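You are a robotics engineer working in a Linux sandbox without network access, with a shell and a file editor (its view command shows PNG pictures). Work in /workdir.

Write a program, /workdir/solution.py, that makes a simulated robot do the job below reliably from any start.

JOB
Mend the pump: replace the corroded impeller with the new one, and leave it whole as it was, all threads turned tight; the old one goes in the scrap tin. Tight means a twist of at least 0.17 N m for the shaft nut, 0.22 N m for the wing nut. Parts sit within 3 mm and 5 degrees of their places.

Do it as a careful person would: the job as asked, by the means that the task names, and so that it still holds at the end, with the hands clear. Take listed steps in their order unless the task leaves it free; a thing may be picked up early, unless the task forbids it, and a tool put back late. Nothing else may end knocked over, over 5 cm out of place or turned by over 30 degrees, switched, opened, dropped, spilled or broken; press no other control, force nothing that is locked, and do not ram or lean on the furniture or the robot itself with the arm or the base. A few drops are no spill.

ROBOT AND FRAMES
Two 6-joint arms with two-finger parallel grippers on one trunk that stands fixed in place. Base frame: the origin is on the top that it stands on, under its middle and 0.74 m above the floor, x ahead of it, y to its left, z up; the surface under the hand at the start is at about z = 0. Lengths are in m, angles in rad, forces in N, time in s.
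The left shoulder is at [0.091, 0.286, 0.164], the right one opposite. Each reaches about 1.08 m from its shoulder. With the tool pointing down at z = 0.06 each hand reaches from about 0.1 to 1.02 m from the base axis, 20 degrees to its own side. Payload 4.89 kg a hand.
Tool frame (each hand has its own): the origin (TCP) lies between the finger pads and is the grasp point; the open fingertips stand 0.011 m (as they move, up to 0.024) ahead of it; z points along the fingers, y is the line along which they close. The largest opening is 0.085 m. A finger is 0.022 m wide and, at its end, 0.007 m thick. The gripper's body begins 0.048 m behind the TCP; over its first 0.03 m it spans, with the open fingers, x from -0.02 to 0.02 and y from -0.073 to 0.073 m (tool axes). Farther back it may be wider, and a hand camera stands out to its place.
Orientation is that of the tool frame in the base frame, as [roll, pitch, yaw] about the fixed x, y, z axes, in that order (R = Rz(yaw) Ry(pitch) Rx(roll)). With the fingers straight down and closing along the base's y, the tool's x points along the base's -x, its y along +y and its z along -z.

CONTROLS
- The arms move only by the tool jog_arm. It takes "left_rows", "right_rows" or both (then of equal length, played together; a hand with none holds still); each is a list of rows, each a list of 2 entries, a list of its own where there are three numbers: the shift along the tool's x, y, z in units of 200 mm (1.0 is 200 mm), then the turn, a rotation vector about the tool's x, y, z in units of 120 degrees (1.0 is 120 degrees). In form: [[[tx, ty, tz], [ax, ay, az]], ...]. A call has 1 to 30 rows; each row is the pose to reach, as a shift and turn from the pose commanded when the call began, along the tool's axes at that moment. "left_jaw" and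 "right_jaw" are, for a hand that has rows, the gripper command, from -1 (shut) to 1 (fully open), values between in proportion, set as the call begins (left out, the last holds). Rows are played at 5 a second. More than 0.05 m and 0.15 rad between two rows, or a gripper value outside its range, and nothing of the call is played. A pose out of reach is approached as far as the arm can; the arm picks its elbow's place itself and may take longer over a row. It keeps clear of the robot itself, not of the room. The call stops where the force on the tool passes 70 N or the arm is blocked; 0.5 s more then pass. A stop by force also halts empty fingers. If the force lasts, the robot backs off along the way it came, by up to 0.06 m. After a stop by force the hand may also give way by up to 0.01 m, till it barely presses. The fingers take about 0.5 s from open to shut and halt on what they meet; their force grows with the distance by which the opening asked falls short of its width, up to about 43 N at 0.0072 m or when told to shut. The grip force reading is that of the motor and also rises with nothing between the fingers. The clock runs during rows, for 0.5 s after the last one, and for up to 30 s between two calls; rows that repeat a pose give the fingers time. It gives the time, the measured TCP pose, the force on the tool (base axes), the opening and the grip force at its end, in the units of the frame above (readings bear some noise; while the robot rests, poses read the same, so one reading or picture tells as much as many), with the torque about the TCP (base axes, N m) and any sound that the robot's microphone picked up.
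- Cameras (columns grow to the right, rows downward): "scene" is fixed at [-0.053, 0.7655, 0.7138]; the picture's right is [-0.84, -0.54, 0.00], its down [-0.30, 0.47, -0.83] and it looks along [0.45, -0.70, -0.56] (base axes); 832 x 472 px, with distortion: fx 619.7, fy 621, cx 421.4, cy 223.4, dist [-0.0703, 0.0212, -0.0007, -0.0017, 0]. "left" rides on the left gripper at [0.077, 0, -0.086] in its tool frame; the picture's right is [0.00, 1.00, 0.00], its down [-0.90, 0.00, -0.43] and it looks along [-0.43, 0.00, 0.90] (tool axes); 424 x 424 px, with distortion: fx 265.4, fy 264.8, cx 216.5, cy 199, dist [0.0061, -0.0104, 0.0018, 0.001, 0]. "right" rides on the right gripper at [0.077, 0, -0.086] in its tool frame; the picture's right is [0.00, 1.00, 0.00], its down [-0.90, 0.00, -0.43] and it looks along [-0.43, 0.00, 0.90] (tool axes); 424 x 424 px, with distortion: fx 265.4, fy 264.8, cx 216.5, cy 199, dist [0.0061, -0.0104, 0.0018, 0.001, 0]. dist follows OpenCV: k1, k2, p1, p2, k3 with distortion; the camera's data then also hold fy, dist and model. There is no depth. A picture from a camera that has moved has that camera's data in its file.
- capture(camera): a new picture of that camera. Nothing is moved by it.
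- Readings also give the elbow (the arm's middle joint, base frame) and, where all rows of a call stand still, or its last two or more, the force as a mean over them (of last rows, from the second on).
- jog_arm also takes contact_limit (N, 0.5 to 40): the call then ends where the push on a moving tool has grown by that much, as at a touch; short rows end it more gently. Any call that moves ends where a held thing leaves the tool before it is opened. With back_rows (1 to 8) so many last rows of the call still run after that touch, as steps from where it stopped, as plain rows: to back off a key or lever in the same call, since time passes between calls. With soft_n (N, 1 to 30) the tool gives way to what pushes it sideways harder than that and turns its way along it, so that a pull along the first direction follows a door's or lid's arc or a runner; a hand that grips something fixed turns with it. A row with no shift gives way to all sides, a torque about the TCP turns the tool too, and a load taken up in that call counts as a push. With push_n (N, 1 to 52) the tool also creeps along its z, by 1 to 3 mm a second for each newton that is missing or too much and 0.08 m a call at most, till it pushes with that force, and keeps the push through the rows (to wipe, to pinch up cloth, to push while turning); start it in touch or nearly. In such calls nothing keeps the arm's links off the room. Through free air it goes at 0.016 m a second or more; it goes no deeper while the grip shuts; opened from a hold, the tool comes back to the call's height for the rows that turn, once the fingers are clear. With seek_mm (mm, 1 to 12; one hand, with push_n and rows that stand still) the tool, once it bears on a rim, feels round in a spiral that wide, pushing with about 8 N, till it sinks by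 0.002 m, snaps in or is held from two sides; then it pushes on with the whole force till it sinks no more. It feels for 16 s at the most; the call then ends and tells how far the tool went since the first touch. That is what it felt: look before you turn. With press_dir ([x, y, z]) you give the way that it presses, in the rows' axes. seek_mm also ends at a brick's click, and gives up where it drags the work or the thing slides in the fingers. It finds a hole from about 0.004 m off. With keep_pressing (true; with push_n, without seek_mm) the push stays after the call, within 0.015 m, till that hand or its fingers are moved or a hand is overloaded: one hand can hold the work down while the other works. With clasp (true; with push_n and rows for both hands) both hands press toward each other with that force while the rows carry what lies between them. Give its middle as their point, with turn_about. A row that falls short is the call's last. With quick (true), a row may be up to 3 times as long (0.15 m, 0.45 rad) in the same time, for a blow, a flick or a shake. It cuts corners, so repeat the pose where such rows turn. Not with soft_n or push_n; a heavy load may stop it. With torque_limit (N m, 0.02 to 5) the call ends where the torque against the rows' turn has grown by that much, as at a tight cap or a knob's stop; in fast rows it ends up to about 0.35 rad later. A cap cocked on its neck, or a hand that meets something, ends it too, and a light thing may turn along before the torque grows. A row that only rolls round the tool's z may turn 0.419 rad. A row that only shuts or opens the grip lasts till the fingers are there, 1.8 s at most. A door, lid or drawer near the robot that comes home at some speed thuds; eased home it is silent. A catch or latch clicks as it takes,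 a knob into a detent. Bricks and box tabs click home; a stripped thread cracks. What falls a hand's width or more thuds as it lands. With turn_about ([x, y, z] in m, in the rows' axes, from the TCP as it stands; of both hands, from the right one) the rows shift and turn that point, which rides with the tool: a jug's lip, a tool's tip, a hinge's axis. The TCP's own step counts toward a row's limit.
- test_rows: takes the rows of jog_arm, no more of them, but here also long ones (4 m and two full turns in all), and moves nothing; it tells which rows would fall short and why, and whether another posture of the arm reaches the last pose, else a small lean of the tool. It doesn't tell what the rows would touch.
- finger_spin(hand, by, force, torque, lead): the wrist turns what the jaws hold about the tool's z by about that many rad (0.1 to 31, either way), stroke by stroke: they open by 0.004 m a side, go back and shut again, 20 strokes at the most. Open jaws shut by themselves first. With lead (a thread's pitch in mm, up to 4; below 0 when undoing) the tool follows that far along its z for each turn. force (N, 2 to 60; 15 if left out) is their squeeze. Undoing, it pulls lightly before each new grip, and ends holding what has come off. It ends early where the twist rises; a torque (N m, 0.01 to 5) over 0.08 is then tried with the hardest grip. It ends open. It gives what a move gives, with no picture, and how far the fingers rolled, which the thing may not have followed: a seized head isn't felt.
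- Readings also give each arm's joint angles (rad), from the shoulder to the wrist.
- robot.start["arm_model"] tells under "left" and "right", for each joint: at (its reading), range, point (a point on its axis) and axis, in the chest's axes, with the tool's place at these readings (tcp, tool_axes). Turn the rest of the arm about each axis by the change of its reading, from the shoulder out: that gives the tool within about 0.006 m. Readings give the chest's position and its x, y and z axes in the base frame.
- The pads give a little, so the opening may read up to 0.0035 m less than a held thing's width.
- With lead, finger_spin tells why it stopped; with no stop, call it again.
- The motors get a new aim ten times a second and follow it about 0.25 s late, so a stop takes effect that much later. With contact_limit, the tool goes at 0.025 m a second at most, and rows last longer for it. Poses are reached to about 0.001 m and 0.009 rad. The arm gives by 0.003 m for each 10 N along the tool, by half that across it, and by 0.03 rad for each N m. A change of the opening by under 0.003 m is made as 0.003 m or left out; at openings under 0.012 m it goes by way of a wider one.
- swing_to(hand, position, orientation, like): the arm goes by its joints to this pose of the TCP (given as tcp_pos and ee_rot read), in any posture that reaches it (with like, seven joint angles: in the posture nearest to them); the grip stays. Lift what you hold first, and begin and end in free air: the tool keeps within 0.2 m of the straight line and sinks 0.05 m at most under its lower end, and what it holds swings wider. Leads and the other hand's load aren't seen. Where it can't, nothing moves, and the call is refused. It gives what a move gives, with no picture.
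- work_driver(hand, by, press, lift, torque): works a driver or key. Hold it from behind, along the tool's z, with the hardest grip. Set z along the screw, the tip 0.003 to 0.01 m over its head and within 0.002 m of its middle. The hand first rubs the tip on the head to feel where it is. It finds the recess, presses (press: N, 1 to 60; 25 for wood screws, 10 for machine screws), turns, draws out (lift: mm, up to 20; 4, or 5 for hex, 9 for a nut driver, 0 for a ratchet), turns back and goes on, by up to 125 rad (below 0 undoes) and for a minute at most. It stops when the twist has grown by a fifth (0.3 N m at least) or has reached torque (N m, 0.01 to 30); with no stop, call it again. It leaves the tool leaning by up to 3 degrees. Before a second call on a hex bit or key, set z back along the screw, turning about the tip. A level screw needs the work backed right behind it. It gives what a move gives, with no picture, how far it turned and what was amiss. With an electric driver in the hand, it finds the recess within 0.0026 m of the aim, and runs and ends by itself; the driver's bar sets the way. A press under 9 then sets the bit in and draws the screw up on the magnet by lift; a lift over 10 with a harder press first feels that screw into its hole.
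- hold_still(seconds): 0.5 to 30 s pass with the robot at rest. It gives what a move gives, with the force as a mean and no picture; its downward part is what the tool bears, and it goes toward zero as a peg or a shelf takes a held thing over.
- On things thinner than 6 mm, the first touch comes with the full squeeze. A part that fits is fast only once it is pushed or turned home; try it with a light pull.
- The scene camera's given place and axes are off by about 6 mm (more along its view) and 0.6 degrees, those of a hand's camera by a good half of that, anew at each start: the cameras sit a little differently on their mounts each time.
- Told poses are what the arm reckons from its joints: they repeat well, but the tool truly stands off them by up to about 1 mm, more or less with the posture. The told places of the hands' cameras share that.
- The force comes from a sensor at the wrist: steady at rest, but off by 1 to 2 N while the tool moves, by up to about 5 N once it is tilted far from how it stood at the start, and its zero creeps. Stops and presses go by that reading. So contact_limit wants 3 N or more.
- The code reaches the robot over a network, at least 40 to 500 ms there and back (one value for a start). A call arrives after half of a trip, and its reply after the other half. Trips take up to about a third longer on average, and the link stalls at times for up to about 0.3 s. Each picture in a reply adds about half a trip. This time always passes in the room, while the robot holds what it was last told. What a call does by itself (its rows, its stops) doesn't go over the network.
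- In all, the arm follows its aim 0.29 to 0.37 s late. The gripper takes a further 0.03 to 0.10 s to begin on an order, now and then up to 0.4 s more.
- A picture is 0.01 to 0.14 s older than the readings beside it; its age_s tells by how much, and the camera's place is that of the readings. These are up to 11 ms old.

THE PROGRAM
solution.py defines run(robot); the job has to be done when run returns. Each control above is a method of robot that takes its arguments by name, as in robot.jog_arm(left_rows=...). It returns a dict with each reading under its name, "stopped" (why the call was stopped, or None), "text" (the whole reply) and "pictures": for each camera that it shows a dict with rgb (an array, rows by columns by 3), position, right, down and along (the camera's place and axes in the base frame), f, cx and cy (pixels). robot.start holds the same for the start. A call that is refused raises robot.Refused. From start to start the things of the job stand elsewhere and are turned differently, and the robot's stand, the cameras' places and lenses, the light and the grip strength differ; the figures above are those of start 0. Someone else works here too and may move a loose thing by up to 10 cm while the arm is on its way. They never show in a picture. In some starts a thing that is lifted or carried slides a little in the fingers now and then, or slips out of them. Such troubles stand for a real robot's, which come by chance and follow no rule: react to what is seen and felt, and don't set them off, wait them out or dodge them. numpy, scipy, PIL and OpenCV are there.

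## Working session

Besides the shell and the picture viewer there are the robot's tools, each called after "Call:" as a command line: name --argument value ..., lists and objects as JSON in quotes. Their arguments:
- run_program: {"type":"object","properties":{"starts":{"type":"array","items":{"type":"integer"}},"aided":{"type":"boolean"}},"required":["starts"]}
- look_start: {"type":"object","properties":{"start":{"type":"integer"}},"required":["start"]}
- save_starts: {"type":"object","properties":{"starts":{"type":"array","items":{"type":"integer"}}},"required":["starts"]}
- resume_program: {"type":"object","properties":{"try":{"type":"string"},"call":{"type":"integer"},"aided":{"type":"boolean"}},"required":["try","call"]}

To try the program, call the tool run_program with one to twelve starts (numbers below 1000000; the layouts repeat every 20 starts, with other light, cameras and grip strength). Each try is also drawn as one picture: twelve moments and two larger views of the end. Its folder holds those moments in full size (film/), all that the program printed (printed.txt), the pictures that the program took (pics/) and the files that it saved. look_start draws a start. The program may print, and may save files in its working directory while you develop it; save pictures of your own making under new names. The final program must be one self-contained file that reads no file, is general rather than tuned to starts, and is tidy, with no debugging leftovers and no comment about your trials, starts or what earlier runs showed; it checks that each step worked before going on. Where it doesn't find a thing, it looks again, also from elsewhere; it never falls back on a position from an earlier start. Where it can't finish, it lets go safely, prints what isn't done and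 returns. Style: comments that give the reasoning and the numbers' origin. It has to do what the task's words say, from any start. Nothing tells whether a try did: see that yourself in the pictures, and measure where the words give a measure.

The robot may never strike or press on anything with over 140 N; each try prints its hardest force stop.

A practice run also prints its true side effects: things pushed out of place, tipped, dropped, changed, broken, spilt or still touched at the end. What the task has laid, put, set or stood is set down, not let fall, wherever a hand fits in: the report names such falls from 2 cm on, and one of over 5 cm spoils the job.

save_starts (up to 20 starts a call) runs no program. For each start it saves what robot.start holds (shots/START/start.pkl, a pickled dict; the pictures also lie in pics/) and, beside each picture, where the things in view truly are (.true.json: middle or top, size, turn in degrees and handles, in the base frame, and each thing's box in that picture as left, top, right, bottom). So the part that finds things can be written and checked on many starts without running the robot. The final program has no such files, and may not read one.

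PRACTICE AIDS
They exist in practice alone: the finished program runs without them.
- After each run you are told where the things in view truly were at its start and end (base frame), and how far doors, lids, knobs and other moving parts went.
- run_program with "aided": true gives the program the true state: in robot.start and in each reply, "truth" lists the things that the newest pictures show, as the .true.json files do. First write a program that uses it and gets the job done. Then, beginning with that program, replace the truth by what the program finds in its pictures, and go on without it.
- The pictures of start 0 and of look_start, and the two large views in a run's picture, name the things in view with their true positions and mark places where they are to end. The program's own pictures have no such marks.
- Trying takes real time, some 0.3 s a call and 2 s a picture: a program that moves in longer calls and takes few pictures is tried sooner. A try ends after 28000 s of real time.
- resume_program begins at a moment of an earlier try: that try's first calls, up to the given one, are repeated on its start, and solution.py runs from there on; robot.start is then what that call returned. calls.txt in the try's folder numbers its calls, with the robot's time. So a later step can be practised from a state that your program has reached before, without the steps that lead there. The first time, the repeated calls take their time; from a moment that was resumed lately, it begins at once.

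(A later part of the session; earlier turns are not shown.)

```bash
cd /workdir; cat src/d_bench.py src/e_arm.py
```

```text
# ------------------------------------------------------------------------- room on the bench

def bench_pixels(view):
    """Where a picture shows bare bench: wide, smooth stretches of its brown. The leaflet's paper
    can turn brownish in warm light, but is paler and cut up by print."""
    soft = cv2.GaussianBlur(view.image, (0, 0), 1.0) + 10
    red, green, blue = np.moveaxis(soft, -1, 0)
    warmth = 1 - blue / red
    brown = (warmth > 0.1) & (red > green) & (green > blue) & (red > 65)
    if brown.any():
        brown &= warmth > 0.6 * np.median(warmth[brown])
    slope = np.hypot(cv2.Sobel(soft, -1, 1, 0), cv2.Sobel(soft, -1, 0, 1)) / (8 * soft)
    plain = (brown & (slope.mean(-1) < 0.035)).astype(np.uint8)
    plain = cv2.morphologyEx(plain, cv2.MORPH_OPEN, np.ones((5, 5), np.uint8))
    _, labels, stats, _ = cv2.connectedComponentsWithStats(plain, connectivity=4)
    return (labels > 0) & (stats[labels, cv2.CC_STAT_AREA] > 3000)


class Bench:
    """How high things stand on the bench. Space through which a picture shows bare bench is
    empty; what is never seen through counts as solid."""

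    CELL, LAYER, LAYERS = 0.01, 0.02, 15  # nothing on the bench is taller than these 0.3 m
    CORNER = np.array([-0.2, -0.55, 0.0])

    def __init__(self, views, pump, loose):
        """loose lists things that may be moved, and are therefore left out of the map."""
        cells = np.moveaxis(np.mgrid[:105, :130, :self.LAYERS], 0, -1)
        points = self.CORNER + cells * [self.CELL, self.CELL, self.LAYER]
        empty = np.zeros(cells.shape[:3], bool)
        for view in views:
            pixels = view.project(points)
            seen = view.sees(points, pixels)
            col, row = np.round(pixels[seen]).astype(int).T
            empty[seen] |= bench_pixels(view)[row, col]
        standing = ~np.maximum.accumulate(empty, -1)
        # Only the pump is seen from enough sides to make out what overhangs, as its spout does.
        # Its body ends under 0.17 m; the parts on it are no fixtures.
        solid = np.where(apart(points, pump) < 0.125, ~empty & (points[..., 2] < 0.17), standing)
        solid = np.maximum.accumulate(solid[..., ::-1], -1)[..., ::-1]
        self.spots = points[:, :, 0]
        for thing in loose:
            solid[apart(self.spots, thing.place) < thing.kind.radius + self.CELL] = False
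        self.free = np.stack([distance_transform_edt(~solid[..., k]) * self.CELL
                              for k in range(self.LAYERS)], -1) - self.CELL / 2

    def gap(self, columns, posts):
        """The least level distance from upright cylinders (x, y, foot, radius; the last axis but
        one lists those of one body) to the map and to posts (x, y, top, radius)."""
        foot = columns[..., 2] - 0.012  # to pass over a thing, leave a finger's breadth
        layer = np.maximum(foot // self.LAYER, 0)
        cell = np.moveaxis((columns[..., :2] - self.CORNER[:2]) / self.CELL, -1, 0)
        gap = map_coordinates(self.free, [*cell, layer], order=1, mode="nearest")
        gap[layer >= self.LAYERS] = 1.0
        for post in posts:
            gap = np.where(foot < post[2], np.minimum(gap, apart(columns, post) - post[3]), gap)
        return (gap - columns[..., 3]).min(-1)


# ------------------------------------------------------------------------------------ motion

class Arm:
    """Drives one arm to poses given in the base frame. A pose of the hand is a place, a yaw and
    a lean about the line along which the fingers close."""

    def __init__(self, robot, side):
        self.robot, self.side = robot, side
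        self.hand = 1 if side == "left" else -1  # the arms are mirror images
        self.base = at_height(robot.start["arm_model"][side]["point"][0], 0.0)
        self.read(robot.start)
        self.take_measured_pose()
        # The camera is kept in the tool frame, so that eye and hand share one reckoning.
        camera = robot.start["pictures"][side]
        self.eye = (camera["position"] - self.tcp) @ self.axes
        self.eye_axes = self.axes.T @ np.transpose([camera[k] for k in ("right", "down", "along")])

    def read(self, reply):
        self.tcp, angles, self.force, torque, self.joints = (
            np.array(reply[f"{self.side}_{name}"], float)
            for name in ("tcp_pos", "ee_rot", "ft_force", "wrist_torque", "joint angles"))
        self.axes = Rotation.from_euler("xyz", angles).as_matrix()
        self.twist, self.opening = torque[2], reply[f"{self.side}_gripper_width"]

    def take_measured_pose(self):
        """Rows count from the commanded pose (origin), which a stop sets to the measured one. The
        wrist's joint tells which full turn the yaw is in."""
        self.aim, self.origin, self.origin_axes, self.settled = self.tcp, self.tcp, self.axes, 0
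        rough = self.hand * (self.joints[6] - self.joints[0])
        self.yaw = rough + wrap(yaw_of(self.axes) - rough)
        lean = np.arcsin(self.axes[:, 2] @ heading(self.yaw))
        self.lean = lean if abs(lean) > 0.03 else 0.0

    def settle(self):
        """After a stop under load, the origin is known to a millimetre or two only. Readings in
        free air show where it is; their running mean averages out the joints' sticking."""
        self.settled += 1
        self.origin = self.origin + (self.tcp - self.origin) / self.settled
        turn = Rotation.from_matrix(self.axes @ self.origin_axes.T).as_rotvec()
        self.origin_axes = rot(turn / self.settled) @ self.origin_axes

    def polar(self, place):
        offset = place - self.base
        return np.arctan2(offset[..., 1], offset[..., 0]), apart(place, self.base)

    def plane(self, place):
        """The direction of the arm with its wrist over this place, which is also the yaw in the
        middle of the wrist's range. The wrist stands 0.133 m beside the plane of the arm."""
        bearing, radius = self.polar(place)
        return bearing + self.hand * np.arcsin(0.133 / np.maximum(radius, 0.134))

    def path(self, place, yaw, lean, step=0.04, turn=0.14):
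        """Poses from the last one on. The wrist swings round the arm's base, so that it never
        passes close to it, nor is the arm turned further than at either end. The default step
        and turn stay just under what a row may do."""
        start, end = (np.array([*self.polar(wrist_of(*pose)), pose[0][2], *pose[1:]])
                      for pose in ((self.aim, self.yaw, self.lean), (place, yaw, lean)))
        change = end - start
        length = np.linalg.norm(change[:3] * [max(start[1], end[1]), 1, 1])
        length += WRIST * np.hypot(change[3] * max(abs(lean), abs(self.lean)), change[4])
        count = int(max(length / step, np.hypot(*change[3:]) / turn)) + 1
        return [(self.base + radius * heading(bearing) + WRIST * np.sin(lean) * heading(yaw)
                 + z * UP, yaw, lean)
                for bearing, radius, z, yaw, lean in np.linspace(start, end, count + 1)[1:]]

    def rows(self, poses):
        rows, turn = [], np.zeros(3)
        for place, yaw, lean in poses:
            short = Rotation.from_matrix(self.origin_axes.T @ hand_axes(yaw, lean)).as_rotvec()
            long = short - 2 * PI * unit(short + 1e-12)  # the same turn, past half a circle
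            turn = min(short, long, key=lambda vector: np.linalg.norm(vector - turn))
            shift = (place - self.origin) @ self.origin_axes
            rows.append([(shift / 0.2).tolist(), (turn / np.radians(120)).tolist()])
        return {f"{self.side}_rows": rows}

    def play(self, poses, opening=None, **options):
        """Goes through the poses, five a second; returns why it stopped short, or None."""
        if opening is not None:
            options[f"{self.side}_jaw"] = min(2 * opening / FULLY_OPEN - 1, 1.0)
        for first in range(0, len(poses), 30):
            batch = poses[first:first + 30]
            reply = self.robot.jog_arm(**self.rows(batch), **options)
            self.read(reply)
            if reply["stopped"] or "out of reach" in reply["text"]:
                self.take_measured_pose()
                return reply["stopped"] or "a pose is out of reach"
            self.aim, self.yaw, self.lean = batch[-1]
            self.origin, self.origin_axes = self.aim, hand_axes(self.yaw, self.lean)
        return None

    def move(self, place=None, yaw=None, lean=None, step=0.04, turn=0.14, wait=0, **options):
        """Moves the hand, after wait rows for the fingers; what is left out stays as it is.
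        Returns whether a contact or torque limit ended the move."""
        now = (self.aim, self.yaw, self.lean)
        goal = [old if new is None else new for old, new in zip(now, (place, yaw, lean))]
        poses = self.path(*goal, step, turn)
        stop = self.play([now] * wait + poses + poses[-1:], **options)
        if stop and "asked" not in stop:  # only the limits that were asked for are no mishap
            raise Setback(stop)
        return bool(stop)

    def glide(self, *pose, **options):
        """A move that ends in free air."""
        if self.move(*pose, **options):
            raise Setback("the hand met something on its way")
        self.settle()

    def rise(self, height, **options):
        self.glide(self.aim + height * UP, **options)

    def grip(self, opening):
        self.move(wait=1, opening=opening)

    def stroke(self, place, yaw, opening, turn=0.43, **options):
        """Sets the fingers, then rolls the hand; by default as fast as the wrist may."""
        return self.move(place, yaw, turn=turn, wait=2, opening=opening, quick=True, **options)
```

```bash
cd /workdir; cat src/f_job.py
```

```text
# --------------------------------------------------------------------------------------- job

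# Camera stations (x, y, yaw) that show the bench in reach from several sides, high over it all.
SURVEY = [(0.38, 0.12, 0.0), (0.38, 0.12, PI / 2), (0.36, -0.2, PI / 2), (0.36, -0.2, 0.0),
          (0.38, 0.0, -PI / 2), (0.36, -0.15, -PI), (0.22, 0.08, -PI), (0.22, 0.08, -PI / 2),
          (0.22, 0.08, PI / 2)]
SURVEY_HEIGHT = 0.46
SURVEY_MIDDLE, SURVEY_HALF = np.array([0.3, 0.1, 0.0]), 0.5

# The hand as upright cylinders (x, y, z of the foot in the tool frame, radius): linkage, knuckles,
# body and camera.
HAND = [(0, 0.04, -0.02, 0.022), (0, -0.04, -0.02, 0.022), (0, 0.05, -0.048, 0.025),
        (0, -0.05, -0.048, 0.025), (0, 0, -0.048, 0.042), (0.077, 0, -0.06, 0.035)]
ROLL = 2.95        # the wrist rolls 3.05 either way
NEAREST = 0.26     # with the wrist nearer its base, the arm can't fold down to the bench
LEANS = (0.0, 0.2, -0.2, 0.4, -0.4, 0.6, -0.6)  # any further, and the camera meets the bench
HOVER = 0.05       # over the grip: the part shows between the fingers, which clear all parts
SEEN = 0.35        # the agreement from which a thing counts as seen,
STILL_THERE = 0.2  # and that which will do just where it is expected
PULL = 0.003       # aiming this much too high pulls on a nut with up to 10 N
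TRIES = 8

# Tries to get a part over its studs or shaft, which leave it about 1 mm of play:
# (mm along the tool's x, mm along its y, turns in units of the part's own play).
NUDGES = [(0, 0, 0), (0.9, 0, 0), (-0.9, 0, 0), (0, 0, 1), (0, 0, -1), (0, 0.8, 0), (0, -0.8, 0),
          (0, 0, 2), (0, 0, -2), (1.2, 1, 0), (-1.2, -1, 0), (1.2, -1, 0), (-1.2, 1, 0),
          (2, 0, 0), (-2, 0, 0), (0, 0, 3), (0, 0, -3)]


class Job:
    def __init__(self, robot):
        self.robot, self.arm = robot, Arm(robot, "left")
        self.mount = np.zeros(7)
        self.pump = self.pump_yaw = self.tin = self.bench = self.swing = None
        self.things = []
        self.fixtures = []  # posts (x, y, top, radius) that the map of the bench lacks
        self.blocked = []   # poses in which the hand failed to take a thing
        self.held = self.hold = None  # the thing in the fingers, and its pose in the tool frame
        self.to_do = ["finding the things"]

    # ---- looking

    def look(self):
        return View(self.robot.capture(camera="left")["pictures"]["left"], self.arm, self.mount)

    def look_from(self, place, yaw):
        self.arm.glide(place, yaw, 0.0, step=0.07, turn=0.3, quick=True,
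                       opening=None if self.held else FULLY_OPEN)
        return self.look()

    def survey(self, turn=0.0):
        self.arm.glide(at_height(self.arm.aim, SURVEY_HEIGHT))
        return [self.look_from(np.array([x, y, SURVEY_HEIGHT]), yaw + turn) for x, y, yaw in SURVEY]

    def measure_pump(self, survey):
        """Finds the pump, and learns from it how the camera sits on the hand: an error of the
        mount shifts the pump to opposite sides in pictures from opposite yaws."""
        rough, _ = search(survey, COVER.outline, SURVEY_MIDDLE + COVER.seat * UP, SURVEY_HALF,
                          coarse=2.5)
        if agreement(survey, COVER.outline, np.eye(3), rough) < 0.05:
            raise Setback("the pump is nowhere to be seen")
        self.arm.glide(at_height(rough, SURVEY_HEIGHT), step=0.07, quick=True)
        close = [self.look_from(at_height(rough, 0.25), self.arm.plane(rough) + turn)
                 for turn in (2.35, 0.8, -0.8, -2.35)]
        apparent = [search([view], COVER.outline, rough, 0.02)[0][:2] for view in close]
        system = np.vstack([np.c_[np.eye(2), -view.tool[:2, :2]] for view in close])
        start = np.linalg.lstsq(system, np.concatenate(apparent), rcond=None)[0]
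        shift = close[0].told_axes.T @ close[0].tool[:, :2] @ start[2:]

        def pose(x, view):
            view.correct(x[3:])
            return rot_z(x[2]), at_height(x, COVER.seat)

        views = survey + close
        spread = [0.002, 0.002, 0.05] + [0.003] * 3 + [0.006] * 3 + [0.004]
        x = fit(views, COVER.outline, pose, [*start[:2], 0, *shift, 0, 0, 0, 0], spread,
                (5, 4, 3, 2))
        for view in views:
            pose(x, view)
        x[2] = max(np.arange(-PI / 3, PI / 3, 0.015),
                   key=lambda yaw: agreement(close, STUDS, rot_z(yaw), at_height(x, COVER.seat)))
        edges = np.vstack([COVER.outline, STUDS])
        x = fit(views, edges, pose, x, spread)
        for view in views:
            axes, place = pose(x, view)
        if agreement(close, edges, axes, place) < SEEN:
            raise Setback("the pump is not where it seemed to be")
        self.pump, self.pump_yaw, self.mount = at_height(place, 0.0), x[2], x[3:]
        return close

    def look_round(self, place):
        """Pictures of a place from three sides, taken from the nearest spot in reach where the
        hand is clear of the wall and of all else that is tall."""
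        spots = self.bench.spots
        spots = spots[self.in_reach(spots) & (self.bench.free[..., -1] > 0.11)]
        over = spots[apart(spots, place).argmin()]
        yaws = self.arm.plane(over) + np.linspace(1.6, -1.6, 17)
        z = self.clear_height([(over, yaw, 0.0) for yaw in yaws], FULLY_OPEN,
                              0.3 if apart(place, self.pump) < 0.12 else 0.2)
        self.travel(at_height(over, z), yaws[0])
        return [self.look_from(at_height(over, z), yaw) for yaw in yaws[::8]]

    def guess(self, thing, views, centre, half):
        """Where within half of centre the thing's outline shows best, other things left aside."""
        taken = [post for other in self.things if other not in (thing, self.held, self.tin)
                 for post in other.posts]
        yaws = np.arange(0, TIN.period, 0.06) if thing.kind is TIN else (thing.yaw,)
        return search(views, thing.kind.outline, centre, half, yaws,
                      taken=taken if half > 0.02 else ())

    def see(self, thing, views, half=0.012):
        """Looks for the thing at its height, within half of where it was, and notes where it is.
        That place is tried too, since the outline alone may take a foot's rim for a top's."""
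        guesses = (self.guess(thing, views, thing.place, half), (thing.place, thing.yaw))
        found = best(match(views, thing.kind, *guess, thing.tilt) for guess in guesses)
        moved = apart(found.place, thing.place) > 0.004
        if found.score < (min(SEEN, thing.kind.telling) if moved else STILL_THERE):
            return False
        thing.place, thing.yaw = at_height(found.place, thing.place[2]), found.yaw
        return True

    def locate(self, thing, views, centre, half):
        """The best match for a thing that may have come to rest on the bench, on another thing, on
        the pump or back on its seat. The levels tried are as far apart as a match can bridge."""
        kind = thing.kind
        guesses = [self.guess(thing, views, at_height(centre, z), half)
                   for z in np.arange(0.0, 0.001 if kind is TIN else 0.035, 0.008)]
        if kind is not TIN and apart(centre, self.pump) < half + 0.09:
            guesses += [self.guess(thing, views, at_height(self.pump, z), 0.09)
                        for z in np.arange(IMPELLER.seat, 0.2, 0.007)]
            guesses += [self.guess(thing, views, thing.seat + lift * UP, 0.004)
                        for lift in np.arange(0.0, kind.entry, 0.005)]
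        slants = (0.0,) if kind in (TIN, *THREADS) else (0.0, 0.2)  # a nut is too small to tell
        return best(match(views, kind, *guess, rise=0.004, slant=slant)
                    for guess in guesses for slant in slants)

    def find(self, thing):
        """Looks for a thing that is not where it was: round that place, then all over. A doubtful
        match is followed up from near by."""
        telling, thing.place = thing.kind.telling, at_height(thing.place, 0.0)
        found = self.locate(thing, self.look_round(thing.place), thing.place, 0.16)
        if found.score < telling:
            found = self.locate(thing, self.look_round(found.place), found.place, 0.04)
        if found.score < telling:
            far = self.locate(thing, self.survey(), SURVEY_MIDDLE, SURVEY_HALF)
            found = best([found, self.locate(thing, self.look_round(far.place), far.place, 0.04)])
        if found.score < 0.75 * telling:
            raise GiveUp(f"the {thing.name} is nowhere to be seen standing")
        _, thing.place, thing.yaw, thing.tilt = found
        floor = thing.kind.seat if thing.fitted else 0.0
        if thing.place[2] < floor + 0.002:  # heights are seen to about a millimetre
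            thing.place = at_height(thing.place, floor)

    def take_stock(self):
        """Finds the pump, the tin and the new impeller, and maps the bench."""
        survey, trouble = [], None
        for turn in (0.0, 0.3, 0.6):
            survey += self.survey(turn)
            self.things = []
            try:
                close = self.measure_pump(survey)
                for name, kind in (("scrap tin", TIN), ("new impeller", IMPELLER)):
                    thing = Thing(name, kind, SURVEY_MIDDLE)
                    if not self.see(thing, survey, SURVEY_HALF):
                        raise Setback(f"the {name} is nowhere to be seen")
                    self.things.append(thing)
                self.bench = Bench(survey + close, self.pump, self.things)
                return self.things
            except Setback as setback:
                trouble = setback
        raise GiveUp(trouble)

    # ---- keeping clear

    def posts(self, spare=None):
        """The fixtures, the things and the places kept for them, as (x, y, top, radius)."""
        things = [thing for thing in self.things if thing not in (spare, self.held)]
        return (self.fixtures + [post for thing in things for post in thing.posts]
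                + [(*thing.berth[:2], thing.kind.height, thing.kind.radius)
                   for thing in things if thing.berth is not None])

    def in_reach(self, wrists, spare=0.03):
        """Whether the arm can hold its wrist over these places, with some reach to spare."""
        reach = apart(wrists, self.arm.base)
        return (reach > NEAREST + spare) & (reach < 0.8) & (self.arm.plane(wrists) < self.swing)

    def room(self, poses, spare=None):
        """The gap round the hand, its load and the wrist at each (place, yaw, lean, opening)."""
        load = [(*self.hold[1], self.held.kind.radius)] if self.held else []
        bodies = []
        for place, yaw, lean, opening in poses:
            fingers = [(x, side * (opening / 2 + 0.005), fingertip(opening), 0.008)
                       for x in (0.005, -0.005) for side in (1, -1)]
            shape, wrist = np.array(HAND + fingers + load), wrist_of(place, yaw, lean)
            # The wrist's other joints lie 0.1 m back along the arm and 0.13 m to its left.
            joints = np.array([[0, 0, -0.06], [-0.1, 0, -0.06], [-0.1, 0.13, -0.06]])
            joints = wrist + joints @ rot_z(self.arm.plane(wrist)).T
            bodies.append(np.r_[np.c_[place + shape[:, :3] @ hand_axes(yaw, lean).T, shape[:, 3]],
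                                np.c_[joints, [0.05, 0.055, 0.06]]])
        return self.bench.gap(np.array(bodies), self.posts(spare))

    def clear_height(self, poses, opening, z):
        """The least height from z up at which all the poses have room."""
        while z < 0.39 and self.room([(at_height(place, z), yaw, lean, opening)
                                      for place, yaw, lean in poses]).min() < 0.01:
            z += 0.02
        return z

    def travel(self, place, yaw, lean=0.0, opening=None):
        """Up, across at the lowest height that has room all the way, and down; by feel where the
        room is not sure."""
        arm, widest = self.arm, max(opening or 0, self.arm.opening)
        low = self.clear_height([(place, yaw, lean)], widest, place[2])
        z = self.clear_height(arm.path(place, yaw, lean, step=0.015), widest, max(arm.aim[2], low))
        pace = {} if self.held else {"turn": 0.3, "quick": True}
        if z > arm.aim[2] + 0.001:
            arm.glide(at_height(arm.aim, z))
        arm.glide(at_height(place, z), yaw, lean, opening=opening, **pace)
        if z > low + 0.001:
            arm.glide(at_height(place, low))
        if low > place[2] + 0.001:
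            arm.glide(place, step=0.005, contact_limit=8)

    def was_blocked(self, place, yaw, lean):
        return any(apart(place, other) < 0.008 and abs(wrap(yaw - other_yaw, PI)) < 0.4
                   and apart(lean * heading(yaw), other_lean * heading(other_yaw)) < 0.15
                   for other, other_yaw, other_lean in self.blocked)

    def roomiest(self, poses, spare=None):
        """Of the poses in reach, the one with the most room; where several have room for sure,
        one that leans, opens and turns little. Returns the pose and its room."""
        arm, reachable = self.arm, []
        for pose in poses:
            wrist = wrist_of(*pose[:3])
            if (self.in_reach(wrist, 0.0) and abs(pose[1] - arm.plane(wrist)) < ROLL
                    and not self.was_blocked(*pose[:3])):
                reachable.append(pose)
        if not reachable:
            return None, -np.inf
        room = self.room(reachable, spare)
        yaws, leans, openings = np.transpose([pose[1:] for pose in reachable])
        bother = 0.3 * np.abs(leans) + 4 * openings + 0.002 * np.abs(yaws - arm.yaw)
        score = np.where(room > 0, 1 + np.minimum(room, 0.04) - bother, room - bother / 20)
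        return reachable[score.argmax()], room[score.argmax()]

    def pose_to_leave(self, place, spare=None):
        """The hand's best place, yaw and lean for standing the held thing upright at this place."""
        axes, offset = self.hold
        lean, opening = -np.arcsin(axes[0, 2]), self.arm.opening + SLACK
        pose, _ = self.roomiest([(place - hand_axes(yaw, lean) @ offset, yaw, lean, opening)
                                 for yaw in self.arm.yaw + np.arange(-24, 25) * PI / 12], spare)
        if pose is None:
            raise Setback(f"the place for the {self.held.name} is out of reach")
        return pose[:3]

    def widest_swing(self, studs):
        """How far left the arm may turn before its shoulder, a cap of 0.065 m radius that stands
        0.15 m to the right of the arm's plane, comes within 0.015 m of the pump."""
        planes = np.arange(-1.0, 0.9, 0.01)
        caps = self.arm.base + 0.15 * np.array([heading(plane - PI / 2) for plane in planes])
        gaps = [apart(caps, stud) - WING_NUT.radius for stud in studs]
        gap = np.min(gaps + [apart(caps, self.pump) - 0.062], 0) - 0.065
        return min(planes[gap < 0.015], default=planes[-1])

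    def free_spot(self, thing):
        """A place for the thing on bare bench, near the pump but with room round it, where the
        upright hand can set it down and take it again. The map errs on the safe side, so on a
< truncated lines 268-374 >
...wn(self, place, floor):
        """Lowers the held thing till it rests, and lets go. The last 12 mm are slow, since it may
        have slid that far down the fingers."""
        arm, thing = self.arm, self.held
        if not arm.move(place + 0.012 * UP, step=0.005, contact_limit=4):
            arm.move(place - 0.008 * UP, step=0.0015, contact_limit=3)
        if not -0.006 < arm.tcp[2] - place[2] < 0.012:
            raise Setback(f"the {thing.name} found no level place to rest")
        self.let_go()
        thing.place = at_height(thing.place, floor)
        if not self.see(thing, [self.look()]):
            self.find(thing)

    def lay_down(self):
        """Sets the held thing down on the bench; a place where that fails is not tried again."""
        thing = self.held
        if thing.berth is None:
            thing.berth = self.free_spot(thing)
        try:
            place, yaw, lean = self.pose_to_leave(thing.berth)
            self.travel(place + HOVER * UP, yaw, lean)
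            self.set_down(place, 0.0)
        except Setback:
            if self.still_held():
                self.fixtures.append((*thing.berth[:2], 0.0, thing.kind.radius))
                thing.berth = None
            raise
        thing.berth = None

    def scrap(self, thing):
        """Sets the held impeller down in the middle of the tin, wherever that is by now."""
        tin = self.tin
        for _ in range(TRIES):
            was = tin.place
            place, yaw, lean = self.pose_to_leave(was + TIN_FLOOR * UP, tin)
            self.travel(place + 2 * HOVER * UP, yaw, lean)
            if not self.see(tin, [self.look()], 0.13):
                self.find(tin)
            elif apart(was, tin.place) < 0.01:
                place = place + tin.place - was
                self.arm.glide(place + HOVER * UP)
                self.set_down(place, TIN_FLOOR)
                self.arm.rise(HOVER)
                if self.see(tin, [self.look()]) and apart(thing.place, tin.place) < 0.025:
                    return
                break
        raise Setback(f"the {thing.name} does not lie in the tin")

    # ---- at the pump

    def hover_at_pump(self, thing, yaw):
        """Goes over a part on the pump, and sees how it is turned."""
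        self.travel(self.grip_place(thing) + HOVER * UP, yaw, opening=thing.kind.opening)
        if not self.see(thing, [self.look()], 0.005):
            raise Setback(f"the {thing.name} is not to be seen on the pump")

    def mating_turn(self, thing, yaw):
        """For a hand that has the thing at this yaw: how far from the middle of its range the
        wrist rolls to turn the thing as it sat."""
        turn = yaw + thing.seat_yaw - thing.yaw - self.arm.plane(thing.seat)
        return wrap(turn, thing.kind.fits)

    def stroke_ends(self, nut):
        """The yaws between which a nut is turned, about the middle of the wrist's range."""
        plane, stroke = self.arm.plane(nut.seat), THREADS[nut.kind].stroke
        return plane - stroke / 2, plane + stroke / 2

    def pulled_free(self, height):
        """With the hand aiming PULL over this height: has the nut come along? Its thread, if it
        is on it, holds the hand back."""
        return self.arm.tcp[2] > height + 0.6 * PULL and self.arm.force[2] > -3

    def unscrew(self, nut):
        """Turns a nut off its thread, and ends holding it clear of it."""
        arm, kind, thread = self.arm, nut.kind, THREADS[nut.kind]
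        low, high = self.stroke_ends(nut)
        self.hover_at_pump(nut, low)
        nut.place = at_height(nut.seat, nut.place[2])
        self.grasp(nut, low + wrap(nut.yaw - low, PI) if kind.period else low)
        for _ in range(round(2 * thread.start / thread.lead)):
            risen = nut.place[2] - kind.seat + thread.pitch * (high - arm.yaw) / (2 * PI)
            nut.place, nut.yaw = nut.seat + min(risen, thread.start) * UP, high
            place, near_end = self.grip_place(nut), risen > thread.start / 2
            arm.stroke(place + near_end * PULL * UP, high, 0.0)
            if near_end and self.pulled_free(place[2]):
                self.held, self.hold = nut, (arm.axes.T @ rot_z(high), kind.grip * UP)
                if not arm.move(place + 0.012 * UP, step=0.002, contact_limit=5):
                    arm.glide(place + (HOVER - thread.start) * UP, step=0.01)
                    return
                self.held = None
            arm.stroke(place, low, thread.opening)
            arm.settle()
        raise Setback(f"the {nut.name} does not come off")

    def lift_out(self, thing):
        """Lifts a loose part straight out of the pump. A seated impeller's square bore shows how
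        the shaft stands; the shaft's end hides some of it, so the median of three looks counts."""
        yaw, seated = self.arm.plane(thing.seat), thing.place[2] < thing.kind.seat + 0.002
        self.hover_at_pump(thing, yaw)
        readings = [thing.yaw]
        self.grasp(thing, yaw)
        readings.append(thing.yaw)
        self.note_hold(thing)
        self.arm.rise(thing.kind.entry + 0.008, step=0.004, contact_limit=15)
        if thing.kind is IMPELLER and seated:
            self.follow_hold()
            self.see(thing, [self.look()], 0.005)
            thing.seat_yaw = np.median([*readings, thing.yaw])

    def insert(self, thing):
        """Lowers the held part over its studs or shaft, turned as it was, till it is on its seat;
        a nut, till it has taken its thread."""
        arm, kind, thread = self.arm, thing.kind, THREADS.get(thing.kind)
        rest = thread.start if thread else 0.0

        def pose(along, across, turns):
            self.follow_hold()
            mating = arm.plane(thing.seat) + self.mating_turn(thing, yaw_of(arm.axes))
            yaw = self.stroke_ends(thing)[1] if thread else mating + turns * kind.play
            offset = np.array([along, across, 0]) / 1000 - self.hold[1]
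            return thing.seat + hand_axes(yaw) @ offset, yaw

        place, yaw = pose(0, 0, 0)
        self.travel(place + (kind.entry + 0.025) * UP, yaw)
        self.check_hold()
        for nudge in NUDGES:
            if nudge[2] and not kind.play:
                continue
            place, yaw = pose(*nudge)
            over = place + (kind.entry + 0.004) * UP
            arm.glide(over, yaw, step=0.01)
            arm.move(place + (rest - 0.005) * UP, step=0.0015, contact_limit=4)
            if arm.tcp[2] < place[2] + rest + 0.002 and (not thread or self.takes_thread(thing)):
                return
            arm.glide(over, step=0.005)
        raise Setback(f"the {thing.name} does not go in")

    def takes_thread(self, nut):
        """Turns a nut that rests on its thread by one stroke under a light push. If a pull shows
        that the thread has taken it, lets go."""
        arm, thread = self.arm, THREADS[nut.kind]
        low, _ = self.stroke_ends(nut)
        rest = arm.tcp
        arm.move(rest - (thread.lead + 0.0012) * UP, low, turn=0.2, quick=True)
        height = arm.tcp[2]
        arm.move(at_height(rest, height + PULL + 0.001), step=0.001)
        if self.pulled_free(height + 0.001):
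            return False
        nut.place, nut.yaw, self.held = nut.seat + (thread.start - thread.lead) * UP, low, None
        arm.move(at_height(rest, height), wait=1, opening=thread.opening)
        return True

    def run_down(self, nut):
        """Turns a started nut till it meets its seat. A fast stroke would stop too late there."""
        arm, kind, thread = self.arm, nut.kind, THREADS[nut.kind]
        low, high = self.stroke_ends(nut)
        for _ in range(round(1.5 * thread.start / thread.lead)):
            arm.stroke(nut.place + thread.grip * UP, high, thread.opening)
            arm.settle()
            nut.place = nut.seat + max(nut.place[2] - kind.seat - thread.lead, 0.0) * UP
            near_seat = nut.place[2] - kind.seat < 0.0006
            met = arm.stroke(nut.place + thread.grip * UP, low, 0.0, 0.14 if near_seat else 0.43,
                             torque_limit=0.15 if near_seat else 0.25)
            nut.yaw = arm.yaw
            if near_seat and (met or arm.twist > 0.15):
                nut.place = nut.seat
                arm.grip(thread.opening)
                arm.glide(self.grip_place(nut) + HOVER * UP, step=0.015)
                return
        raise Setback(f"the {nut.name} does not reach its seat")

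    def tighten(self, nut):
        """Turns a seated nut on in small steps, feeling the twist at rest. Fingers that slip round
        a wing nut's hub come up against its wings; the round shaft nut slips for good, and then
        has all that the grip can give."""
        arm, kind, thread = self.arm, nut.kind, THREADS[nut.kind]
        first = arm.plane(nut.seat) + ROLL - 0.2
        self.hover_at_pump(nut, first - (first - nut.yaw) % PI)
        nut.place = nut.seat
        self.grasp(nut, first - (first - nut.yaw) % PI if kind.period else arm.yaw)
        twists = [0.0, 0.0]
        while arm.yaw > first - 2 * ROLL + 0.3 and np.mean(twists[-2:]) < thread.aim:
            if not kind.period and max(twists[:-14] + [0.0]) > thread.tight:
                break  # a further radian would have brought the twist to its aim
            arm.move(yaw=arm.yaw - 0.07)
            twists.append(arm.twist)
        nut.yaw = arm.yaw
        arm.grip(thread.opening)
        arm.glide(nut.seat + (kind.grip + HOVER) * UP, step=0.015)
        if np.mean(sorted(twists)[-2:]) < thread.enough:
            raise Setback(f"the {nut.name} does not get tight")
        self.confirm(nut)

    def confirm(self, thing):
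        """Checks that a part that was let go sits where it belongs, within the job's 3 mm."""
        thing.place = thing.seat
        if not self.see(thing, [self.look()], 0.005) or apart(thing.place, thing.seat) > 0.003:
            raise Setback(f"the {thing.name} does not sit right")

    # ---- the steps; each can begin from wherever a setback has left its thing

    def take(self, thing):
        if not thing.fitted:
            self.pick_up(thing)
        elif thing.kind in THREADS:
            self.unscrew(thing)
        else:
            self.lift_out(thing)

    def take_off(self, thing):
        if thing.berth is not None or thing.fitted:
            self.take(thing)
            self.lay_down()

    def throw_out(self, thing):
        self.take(thing)
        self.scrap(thing)

    def put_on(self, thing):
        self.take(thing)
        if abs(self.hold[0][0, 2]) > 0.03 or self.arm.opening > thing.kind.width + 0.004:
            raise Setback(f"the {thing.name} is not held square")  # so it is stood in the open
        self.insert(thing)
        if thing.kind in THREADS:
            self.run_down(thing)
        else:
            self.let_go()
        self.confirm(thing)

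    def recover(self, thing):
        """Gets the hand empty and clear after a setback, and sees where the thing is. One that
        can't be lifted is caught on the pump, which holds it when the fingers open."""
        arm = self.arm
        if self.still_held() and not arm.move(arm.aim + HOVER * UP, step=0.005, contact_limit=15):
            self.lay_down()
            return
        if self.held:
            self.follow_hold()
            self.held = None
        arm.grip(max(arm.opening, thing.kind.width) + SLACK)
        arm.rise(HOVER, step=0.015)
        self.find(thing)

    def persist(self, step, thing):
        trouble = None
        for _ in range(TRIES):
            try:
                if trouble:
                    self.recover(thing)
                return step(thing)
            except Setback as setback:
                trouble = setback
        raise GiveUp(trouble)

    def prepare(self):
        """Moves the right arm out of the way, finds the things and keeps places on the bench for
        the parts, the largest first. Returns the parts in the order in which they come off, the
        corroded impeller and the new one."""
        other = Arm(self.robot, "right")
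        other.glide(at_height(other.aim, 0.5))
        aside = other.base + 0.42 * heading(-2.18) + 0.5 * UP
        other.glide(aside, other.plane(aside), step=0.09, turn=0.3, quick=True)
        self.tin, new = self.take_stock()

        def seated(name, kind, place):
            seat = at_height(place, kind.seat)
            return Thing(name, kind, seat, self.pump_yaw, seat, self.pump_yaw)

        studs = [self.pump + STUD_CIRCLE * heading(self.pump_yaw + third) for third in THIRDS]
        parts = [seated(f"wing nut {k + 1}", WING_NUT, stud) for k, stud in enumerate(studs)]
        parts += [seated(name, kind, self.pump) for name, kind in
                  (("cover", COVER), ("diffuser plate", DIFFUSER), ("shaft nut", SHAFT_NUT))]
        old = seated("corroded impeller", IMPELLER, self.pump)
        self.things = parts + [old, new, self.tin]
        # The studs, the shaft in its housing, and the right arm with the berth that it is given.
        self.fixtures = [(*stud[:2], 0.175, 0.012) for stud in studs]
        self.fixtures += [(*self.pump[:2], 0.175, 0.06), (*other.base[:2], 1.0, 0.15)]
        self.swing = self.widest_swing(studs)
        for part in sorted(parts, key=lambda part: -part.kind.radius):
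            part.berth = self.free_spot(part)
        return parts, old, new

    def mend(self):
        parts, old, new = self.prepare()
        *wing_nuts, cover, diffuser, shaft_nut = parts
        # All three wing nuts are run down before any is tightened, so that the cover stays level.
        steps = ([(self.take_off, part) for part in parts]
                 + [(self.throw_out, old), (self.put_on, new), (self.put_on, shaft_nut),
                    (self.tighten, shaft_nut), (self.put_on, diffuser), (self.put_on, cover)]
                 + [(step, nut) for step in (self.put_on, self.tighten) for nut in wing_nuts])
        self.to_do = [f"{step.__name__} the {thing.name}".replace("_", " ") for step, thing in steps]
        for step, thing in steps:
            new.seat, new.seat_yaw = old.seat, old.seat_yaw
            self.persist(step, thing)
            self.to_do.pop(0)

    def stand_back(self):
        """Leaves the hand empty and well over the pump."""
        for _ in range(TRIES):
            try:
                if self.held:
                    self.recover(self.held)
                self.arm.grip(self.arm.opening + SLACK)
                self.arm.glide(at_height(self.arm.aim, max(self.arm.aim[2], 0.36)))
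                return
            except (GiveUp, Setback, self.robot.Refused) as trouble:
                print("While standing back:", trouble)


def run(robot):
    job = Job(robot)
    try:
        job.mend()
        print("The pump is mended.")
    except (GiveUp, Setback, robot.Refused) as trouble:
        print(f"Stopped: {trouble}. Not done: {'; '.join(job.to_do)}.")
    job.stand_back()
```

```bash
cd /workdir; cat src/z_debug.py; cat dev/x_drop.py; cat dev/events.py; cat dev/show.py; cat dev/tight.py
```

```text
# ======================================================================= development logging
import pickle, os, traceback, sys
_log = open('log.txt', 'w'); _S = {'n': 0, 'truth': {}, 'all': [], 'depth': 0, 't': 0, 'job': None, 'pic': None}
np.set_printoptions(precision=4, suppress=True, linewidth=250)
def _p(*a): print(' '.join(str(x) for x in a), file=_log, flush=True)
def _fmt(a):
    if isinstance(a, Thing): return '<%s %s %.3f>' % (a.name, np.round(a.place, 4), a.yaw)
    if isinstance(a, (float, np.floating)): return '%.4f' % a
    if isinstance(a, np.ndarray): return str(np.round(a, 4))
    if isinstance(a, (list, tuple)): return '[%d]' % len(a) if len(a) > 4 or (a and isinstance(a[0], View)) else '(' + ', '.join(map(_fmt, a)) + ')'
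    return str(a)[:60]
def _true(thing, near):
    names = {'cover': 'pump cover'}; nm = names.get(thing.name, 'wing nut' if thing.kind is WING_NUT else thing.name)
    out = []
    for t in _S['all']:
        if t['name'] != nm: continue
        c = np.array(t.get('centre', t.get('top')), float)
        if thing.kind is COVER: c = c - 0.014 * heading(np.radians(t['yaw'] + 90))
        c[2] = t['foot_top_z'][0] if 'foot_top_z' in t else 0
        out.append((np.linalg.norm(c - near), c, t))
    return min(out, key=lambda o: o[0])[1:] if out else (None, None)
_REPLAY = None
_tape = []; _rec = open('tape.pkl', 'wb')
def _read_tape(path):
    out = []
    with open(path, 'rb') as fh:
        while True:
            try: out.append(pickle.load(fh))
            except EOFError: return out
class _Robot:
    def __init__(s, r):
        s.r, s.start, s.Refused = r, r.start, r.Refused
        if _REPLAY:
            t = _read_tape('/workdir/runs/%s/tape.pkl' % _REPLAY[0]); s.start = t[0][1]; _tape.extend(t[1:_REPLAY[1] + 1])
        pickle.dump(('start', {**s.start, 'pictures': {c: {k: v for k, v in p.items() if k != 'rgb'} for c, p in s.start['pictures'].items()}}), _rec)
    def __getattr__(s, f):
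        def call(**kw):
            if _S['n'] < len(_tape):
                g, rep = _tape[_S['n']]; rep = dict(rep)
                assert g == f, ('replay differs', _S['n'], g, f)
                if f == 'capture': rep['pictures'] = {'left': {**rep['pictures']['left'], 'rgb': cv2.imdecode(rep['pictures']['left']['rgb'], 1)}}
            else: rep = getattr(s.r, f)(**kw)
            keep = dict(rep)
            if f == 'capture': keep['pictures'] = {'left': {**rep['pictures']['left'], 'rgb': cv2.imencode('.png', rep['pictures']['left']['rgb'])[1]}}
            pickle.dump((f, keep), _rec); _rec.flush()
            _S['n'] += 1; _S['t'] = rep.get('t', _S['t'])
            if rep.get('truth'): _S['all'] = rep['truth']
            side = 'right' if 'right_rows' in kw else 'left'
            if f == 'capture':
                job = _S['job']; pic = keep['pictures']['left']; _S['pic'] = _S['n']
                st = {k: getattr(job.arm, k) for k in ('tcp', 'axes', 'opening', 'eye', 'eye_axes')}
                pickle.dump({'pic': pic, 'truth': rep.get('truth'), 'arm': st, 'mount': job.mount, 'held': job.held and job.held.name, 'hold': job.hold, 'stack': [fr.name for fr in traceback.extract_stack()][-9:]}, open('%03d.pkl' % _S['n'], 'wb'))
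                _p('#%d t=%.1f capture' % (_S['n'], _S['t']), 'm-c', np.round((job.arm.tcp - job.arm.aim) * 1000, 1))
            elif f == 'jog_arm':
                ex = [l for l in rep['text'].split('\n') if not l.startswith(('t:', 'left_', 'right_', 'chest', 'right joints', 'left joints', 'stops so', 'stopped', 'head'))]
                job = _S['job']; tr = ''
                if job.held and side == 'left':
                    tcp = np.array(rep['left_tcp_pos']); R = Rotation.from_euler('xyz', rep['left_ee_rot']).as_matrix()
                    c, t = _true(job.held, tcp)
                    if c is not None: tr = 'TRUE-IN-HAND %s tilt %s yaw %.0f' % (np.round((c - tcp) @ R * 1000, 1), t.get('tilt'), wrap(t['yaw'] - np.degrees(yaw_of(R)), 360))
                elif _S.get('watch') and side == 'left':
                    c, t = _true(_S['watch'], _S['watch'].place)
                    if c is not None: tr = 'TRUE-NUT z %.3f yaw %.0f' % (c[2], t['yaw'])
                _p('#%d t=%.1f %s r%d' % (_S['n'], _S['t'], side[0], len(kw[side + '_rows'])), {k.replace(side + '_', ''): (round(v, 2) if isinstance(v, float) else v) for k, v in kw.items() if 'rows' not in k},
                   np.array(rep[side + '_tcp_pos']), 'y%.3f' % yaw_of(Rotation.from_euler('xyz', rep[side + '_ee_rot']).as_matrix()), 'F', np.array(rep[side + '_ft_force']), 'Tz', rep[side + '_wrist_torque'][2], 'w', rep[side + '_gripper_width'], 'g', rep[side + '_grip_force'],
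                   ('STOP ' + rep['stopped'][11:70]) if rep['stopped'] else '', ('TEXT %s' % ex) if ex else '', tr)
            else: _p('#%d %s' % (_S['n'], f), rep['text'][:200])
            return rep
        return call
_best = best
def best(m):
    r = _best(m); _S['agree'] = r.score; return r
_agree = agreement
def agreement(*a):
    r = _agree(*a)
    if sys._getframe(1).f_code.co_name == 'measure_pump': _S['agree'] = r
    return r
def _wrap(name):
    f = getattr(Job, name)
    def g(self, *a, **k):
        _S['job'] = self
        quiet = name in ('see', 'free_spot', 'pulled_free', 'travel', 'locate')
        if not quiet: _p('>', name, *map(_fmt, a))
        before = a[0].place.copy() if name == 'see' else None
        if name == 'see': _S['agree'] = 0
        _S['depth'] += 1
        if name in ('tighten', 'run_down', 'unscrew'): _S['watch'] = a[0]
        elif name in ('confirm', 'lay_down', 'pick_up'): _S['watch'] = None
        try: r = f(self, *a, **k)
        except Exception as e:
            if e is not _S.get('exc'): _p('!! %s: %s' % (type(e).__name__, e))
            _S['exc'] = e; raise
        finally: _S['depth'] -= 1
        if name == 'see':
            c, t = _true(a[0], a[0].place)
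            _p('SEE', a[0].name, r, 'pic', _S['pic'], 'agree %.2f' % _S['agree'], np.round(a[0].place, 4), '%.3f' % a[0].yaw, 'moved', np.round((a[0].place - before)[:2] * 1000, 1), '' if c is None else 'err %s dyaw %.1f tilt %s' % (np.round((a[0].place - c) * 1000, 1), wrap(np.degrees(a[0].yaw) - t['yaw'], 30 if a[0].kind is COVER else 90), t.get('tilt')))
        elif name == 'locate': _p('LOCATE %.2f' % r.score, np.round(r.place, 4), '%.2f' % r.yaw, np.round(r.tilt, 2))
        elif name == 'find':
            c, t = _true(a[0], a[0].place); _p('FOUND', _fmt(a[0]), np.round(a[0].tilt, 2), 'fitted', a[0].fitted, '' if c is None else 'err %s tilt %s' % (np.round((a[0].place - c) * 1000, 1), t.get('tilt')))
        elif name == 'measure_pump': _p('PUMP', self.pump, '%.4f' % self.pump_yaw, np.round(self.mount * 1000, 1), 'agree %.2f' % _S['agree'])
        elif name in ('free_spot', 'pulled_free'): _p('=', name, _fmt(r))
        return r
    g.__name__ = name; setattr(Job, name, g)
for _n in [n for n, v in vars(Job).items() if callable(v) and not isinstance(v, staticmethod) and n not in ('__init__', 'look', 'look_from', 'posts', 'room', 'roomiest', 'stroke_ends', 'note_hold', 'follow_hold', 'mating_turn', 'clear_height', 'pose_to_leave', 'widest_swing', 'take', 'guess', 'in_reach', 'was_blocked', 'grips', 'still_held')]: _wrap(_n)
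_run = run
def run(robot):
    try: _run(_Robot(robot))
    except Exception: _p(traceback.format_exc()); print(traceback.format_exc()[-600:])
    print('t', _S['t'], 'calls', _S['n'])

# ---- experiment: let parts fall at random moments of their carries, and record how they land
class Dropped(Exception): pass
_D = {'left': None}
_play = Arm.play
def play(self, poses, opening=None, **options):
    job = _S['job']
    if _D['left'] is not None and job and job.held and self.side == 'left' and opening is None and self.tcp[2] > 0.05:
        if _D['left'] < len(poses):
            k = _D['left']; _D['left'] = None
            if k: _play(self, poses[:k], **options)
            _D['at'] = self.tcp.copy(); kind = job.held.kind
            _play(self, (poses[k:k + 3] if poses[k][0][2] >= self.aim[2] - 0.001 else [(self.aim, self.yaw, self.lean)]), min(kind.width + 0.025, 0.085))
            raise Dropped
        _D['left'] -= len(poses)
    return _play(self, poses, opening, **options)
Arm.play = play
def after(job, thing):
    arm = job.arm; job.held = None; at = _D['at']
    arm.glide(at_height(arm.aim, max(arm.aim[2], 0.3)), opening=FULLY_OPEN)
    c = None; pics = []
    def looks(p, z):
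        bearing, radius = arm.polar(p); over = arm.base + np.clip(radius, 0.3, 0.7) * heading(min(bearing, job.swing - 0.4))
        for turn in (0.0, 1.6, -1.6):
            yaw = arm.plane(over) + turn
            job.travel(at_height(over, job.clear_height([(over, yaw, 0.0)], FULLY_OPEN, z)), yaw, opening=FULLY_OPEN)
            job.look(); pics.append(_S['pic'])
            for t in _S['all']:
                if t['name'].replace('pump ', '') == thing.name.rstrip(' 123') and all(apart(t['centre'], o.place) > 0.012 or abs(t['centre'][2] - o.place[2]) > 0.03 for o in job.things if o is not thing and o.kind is thing.kind and o.name[:4] == thing.name[:4]): found[:] = [t]
    found = []
    looks(at, 0.3)
    if found: looks(np.array(found[0]['centre']), 0.18)
    t = found[0] if found else None
    _p('DROP', thing.name, 'from', np.round(at, 3), 'rel', np.round(at - job.pump, 3)[:2], 'pics', pics, t and (t['centre'], 'tilt', t.get('tilt'), 'yaw', t['yaw'], t.get('foot_top_z')))
    if not t: thing.place = np.array([5.0, 5, 0]); return False
    c = np.array(t['centre'], float)
    if thing.kind is COVER: c = c - 0.014 * heading(np.radians(t['yaw'] + 90))
    ok = t.get('tilt', 0) < 3 and abs(t['foot_top_z'][0]) < 0.002
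    thing.place = at_height(c, 0.0 if ok else t['foot_top_z'][0]); thing.yaw = np.radians(t['yaw']); thing.berth = None
    return ok
def mend(job):
    parts, old, new = job.prepare(); rng = np.random.default_rng(int(job.arm.eye[0] * 1e7) + int(job.pump[0] * 1e6))
    new.seat, new.seat_yaw = old.seat, old.seat_yaw
    good = []
    for thing in parts + [old]:
        _D['left'] = int(rng.integers(0, 32)) if thing.kind in THREADS or thing is old else None
        try:
            job.throw_out(thing) if thing is old else job.take_off(thing)
            good.append(thing)
        except Dropped:
            if after(job, thing): good.append(thing)
            elif thing.kind is not WING_NUT and thing.place[2] > 0.1: break
        except (Setback, GiveUp) as e: _D['left'] = None; job.recover(thing)
        _D['left'] = None
    for thing in [new] + [t for t in good[::-1] if t is not old]:
        for _ in range(2):
            _D['left'] = int(rng.integers(3, 34))
            try:
                job.pick_up(thing); job.travel(thing.seat + (thing.kind.grip + thing.kind.entry + 0.025) * UP, job.arm.plane(thing.seat)); job.lay_down()
            except Dropped:
                if not after(job, thing): break
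            except (Setback, GiveUp) as e:
                _D['left'] = None
                try: job.recover(thing)
                except (Setback, GiveUp): pass
                break
    _D['left'] = None
Job.mend = mend
import re, glob, sys, numpy as np
for run in sys.argv[1:]:
  for f in sorted(glob.glob('/workdir/runs/%s_start*/log.txt' % run)):
    st = f.split('/')[-2]; prev = None; name = ''; carries = 0; out = []
    for l in open(f):
        m = re.match(r'> (\w+) <(.*?) \[', l)
        if m: name = m[2]; op = m[1]
        m = re.search(r'^#(\d+) t=(\S+).*?\} \[(.*?)\].*TRUE-IN-HAND \[(.*?)\] tilt (\S+) yaw (\S+)', l)
        if m:
            h = np.array(m[4].split(), float); cur = (h, float(m[5]) if m[5] != 'None' else 0, float(m[6]), float(m[2]))
            if prev is None: carries += 1; t0 = cur[3]
            elif (np.abs(h - prev[0]).max() > 1.9 or abs(cur[1] - prev[1]) > 3 or abs((cur[2] - prev[2] + 180) % 360 - 180) > 4):
                out.append('#%s %s/%s +%.0fs z%s d%s tilt %.0f>%.0f dyaw %.0f%s' % (m[1], name, op, cur[3] - t0, m[3].split()[2], np.round(h - prev[0], 1), prev[1], cur[1], (cur[2] - prev[2] + 180) % 360 - 180, ' STOP' if 'STOP' in l else ''))
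            prev = cur
        elif re.match(r'#\d+ t=\S+ l ', l): prev = None
        m = re.match(r'SEE (.*?) False.*agree (\S+).*err \[(.*?)\] dyaw (\S+) tilt (\S+)', l)
        if m: out.append('   unseen %s %s err [%s] dyaw %s tilt %s' % m.groups())
    print(st, carries, 'carries'); print('\n'.join('     ' + o for o in out[:12]))
import sys, re
# show.py RUN_DIR PATTERN before after [nth]
L = open('/workdir/runs/%s/log.txt' % sys.argv[1]).read().split('\n')
idx = [i for i, l in enumerate(L) if re.search(sys.argv[2], l)]
i = idx[int(sys.argv[5]) if len(sys.argv) > 5 else 0]
for l in L[max(i - int(sys.argv[3]), 0):i + int(sys.argv[4])]:
    if l.startswith('> persist'): continue
    l = re.sub(r'\s+', ' ', l).replace("'", '').replace('contact_limit', 'cl').replace('quick: True', 'q').replace('TRUE-', '')
    l = re.sub(r'STOP [^:]*: ', 'STOP ', l)
    print(l[:200])
import re, glob, sys, numpy as np
for f in sorted(glob.glob('/workdir/runs/%s_start*/log.txt' % sys.argv[1])):
    L = [l.strip() for l in open(f)]; on = None; tot = {}; bare = ''
    for l in L:
        if l.startswith('EXPERIMENT'): bare = '' if 'END' in l else 'BARE'
        m = re.match(r'> (\w+) ?(?:<(.*?) \[)?', l)
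        if m and m[1] in ('run_down', 'tighten'): on = m[1]; name = m[2][0] + m[2][-1]; out = []; prev = None; tot[name] = 0 if on == 'run_down' else tot[name]; t0 = tot[name]; continue
        if on and ((m and m[1] == 'confirm') or l.startswith('!!')):
            if on == 'tighten' and (len(sys.argv) < 3 or re.search(sys.argv[2], bare + name)): print(f.split('/')[-2][9:], bare, name, 'g%s' % g, 'from %.0f to %.0f:' % (t0, tot[name]), ' '.join(out), l[:40] if l[0] == '!' else '')
            on = None; continue
        m = re.search(r'\] y(\S+) F \[(.*?)\] Tz (\S+) w (\S+) g (\S+).*TRUE-NUT z (\S+) yaw (\S+)', l)
        if on and m:
            y = float(m[7]); F = np.array(m[2].split(), float)
            if prev is not None: d = (prev - y + 40) % 360 - 40; tot[name] += d
            prev = y
            if float(m[5]) > 10: g = m[5]
            if on == 'tighten' and '{}' in l and float(m[5]) > 10: out.append('%d:%d' % (tot[name] - t0, 100 * float(m[3])) + ('(%.0fN)' % np.hypot(*F[:2]) if np.hypot(*F[:2]) > 8 else ''))
```

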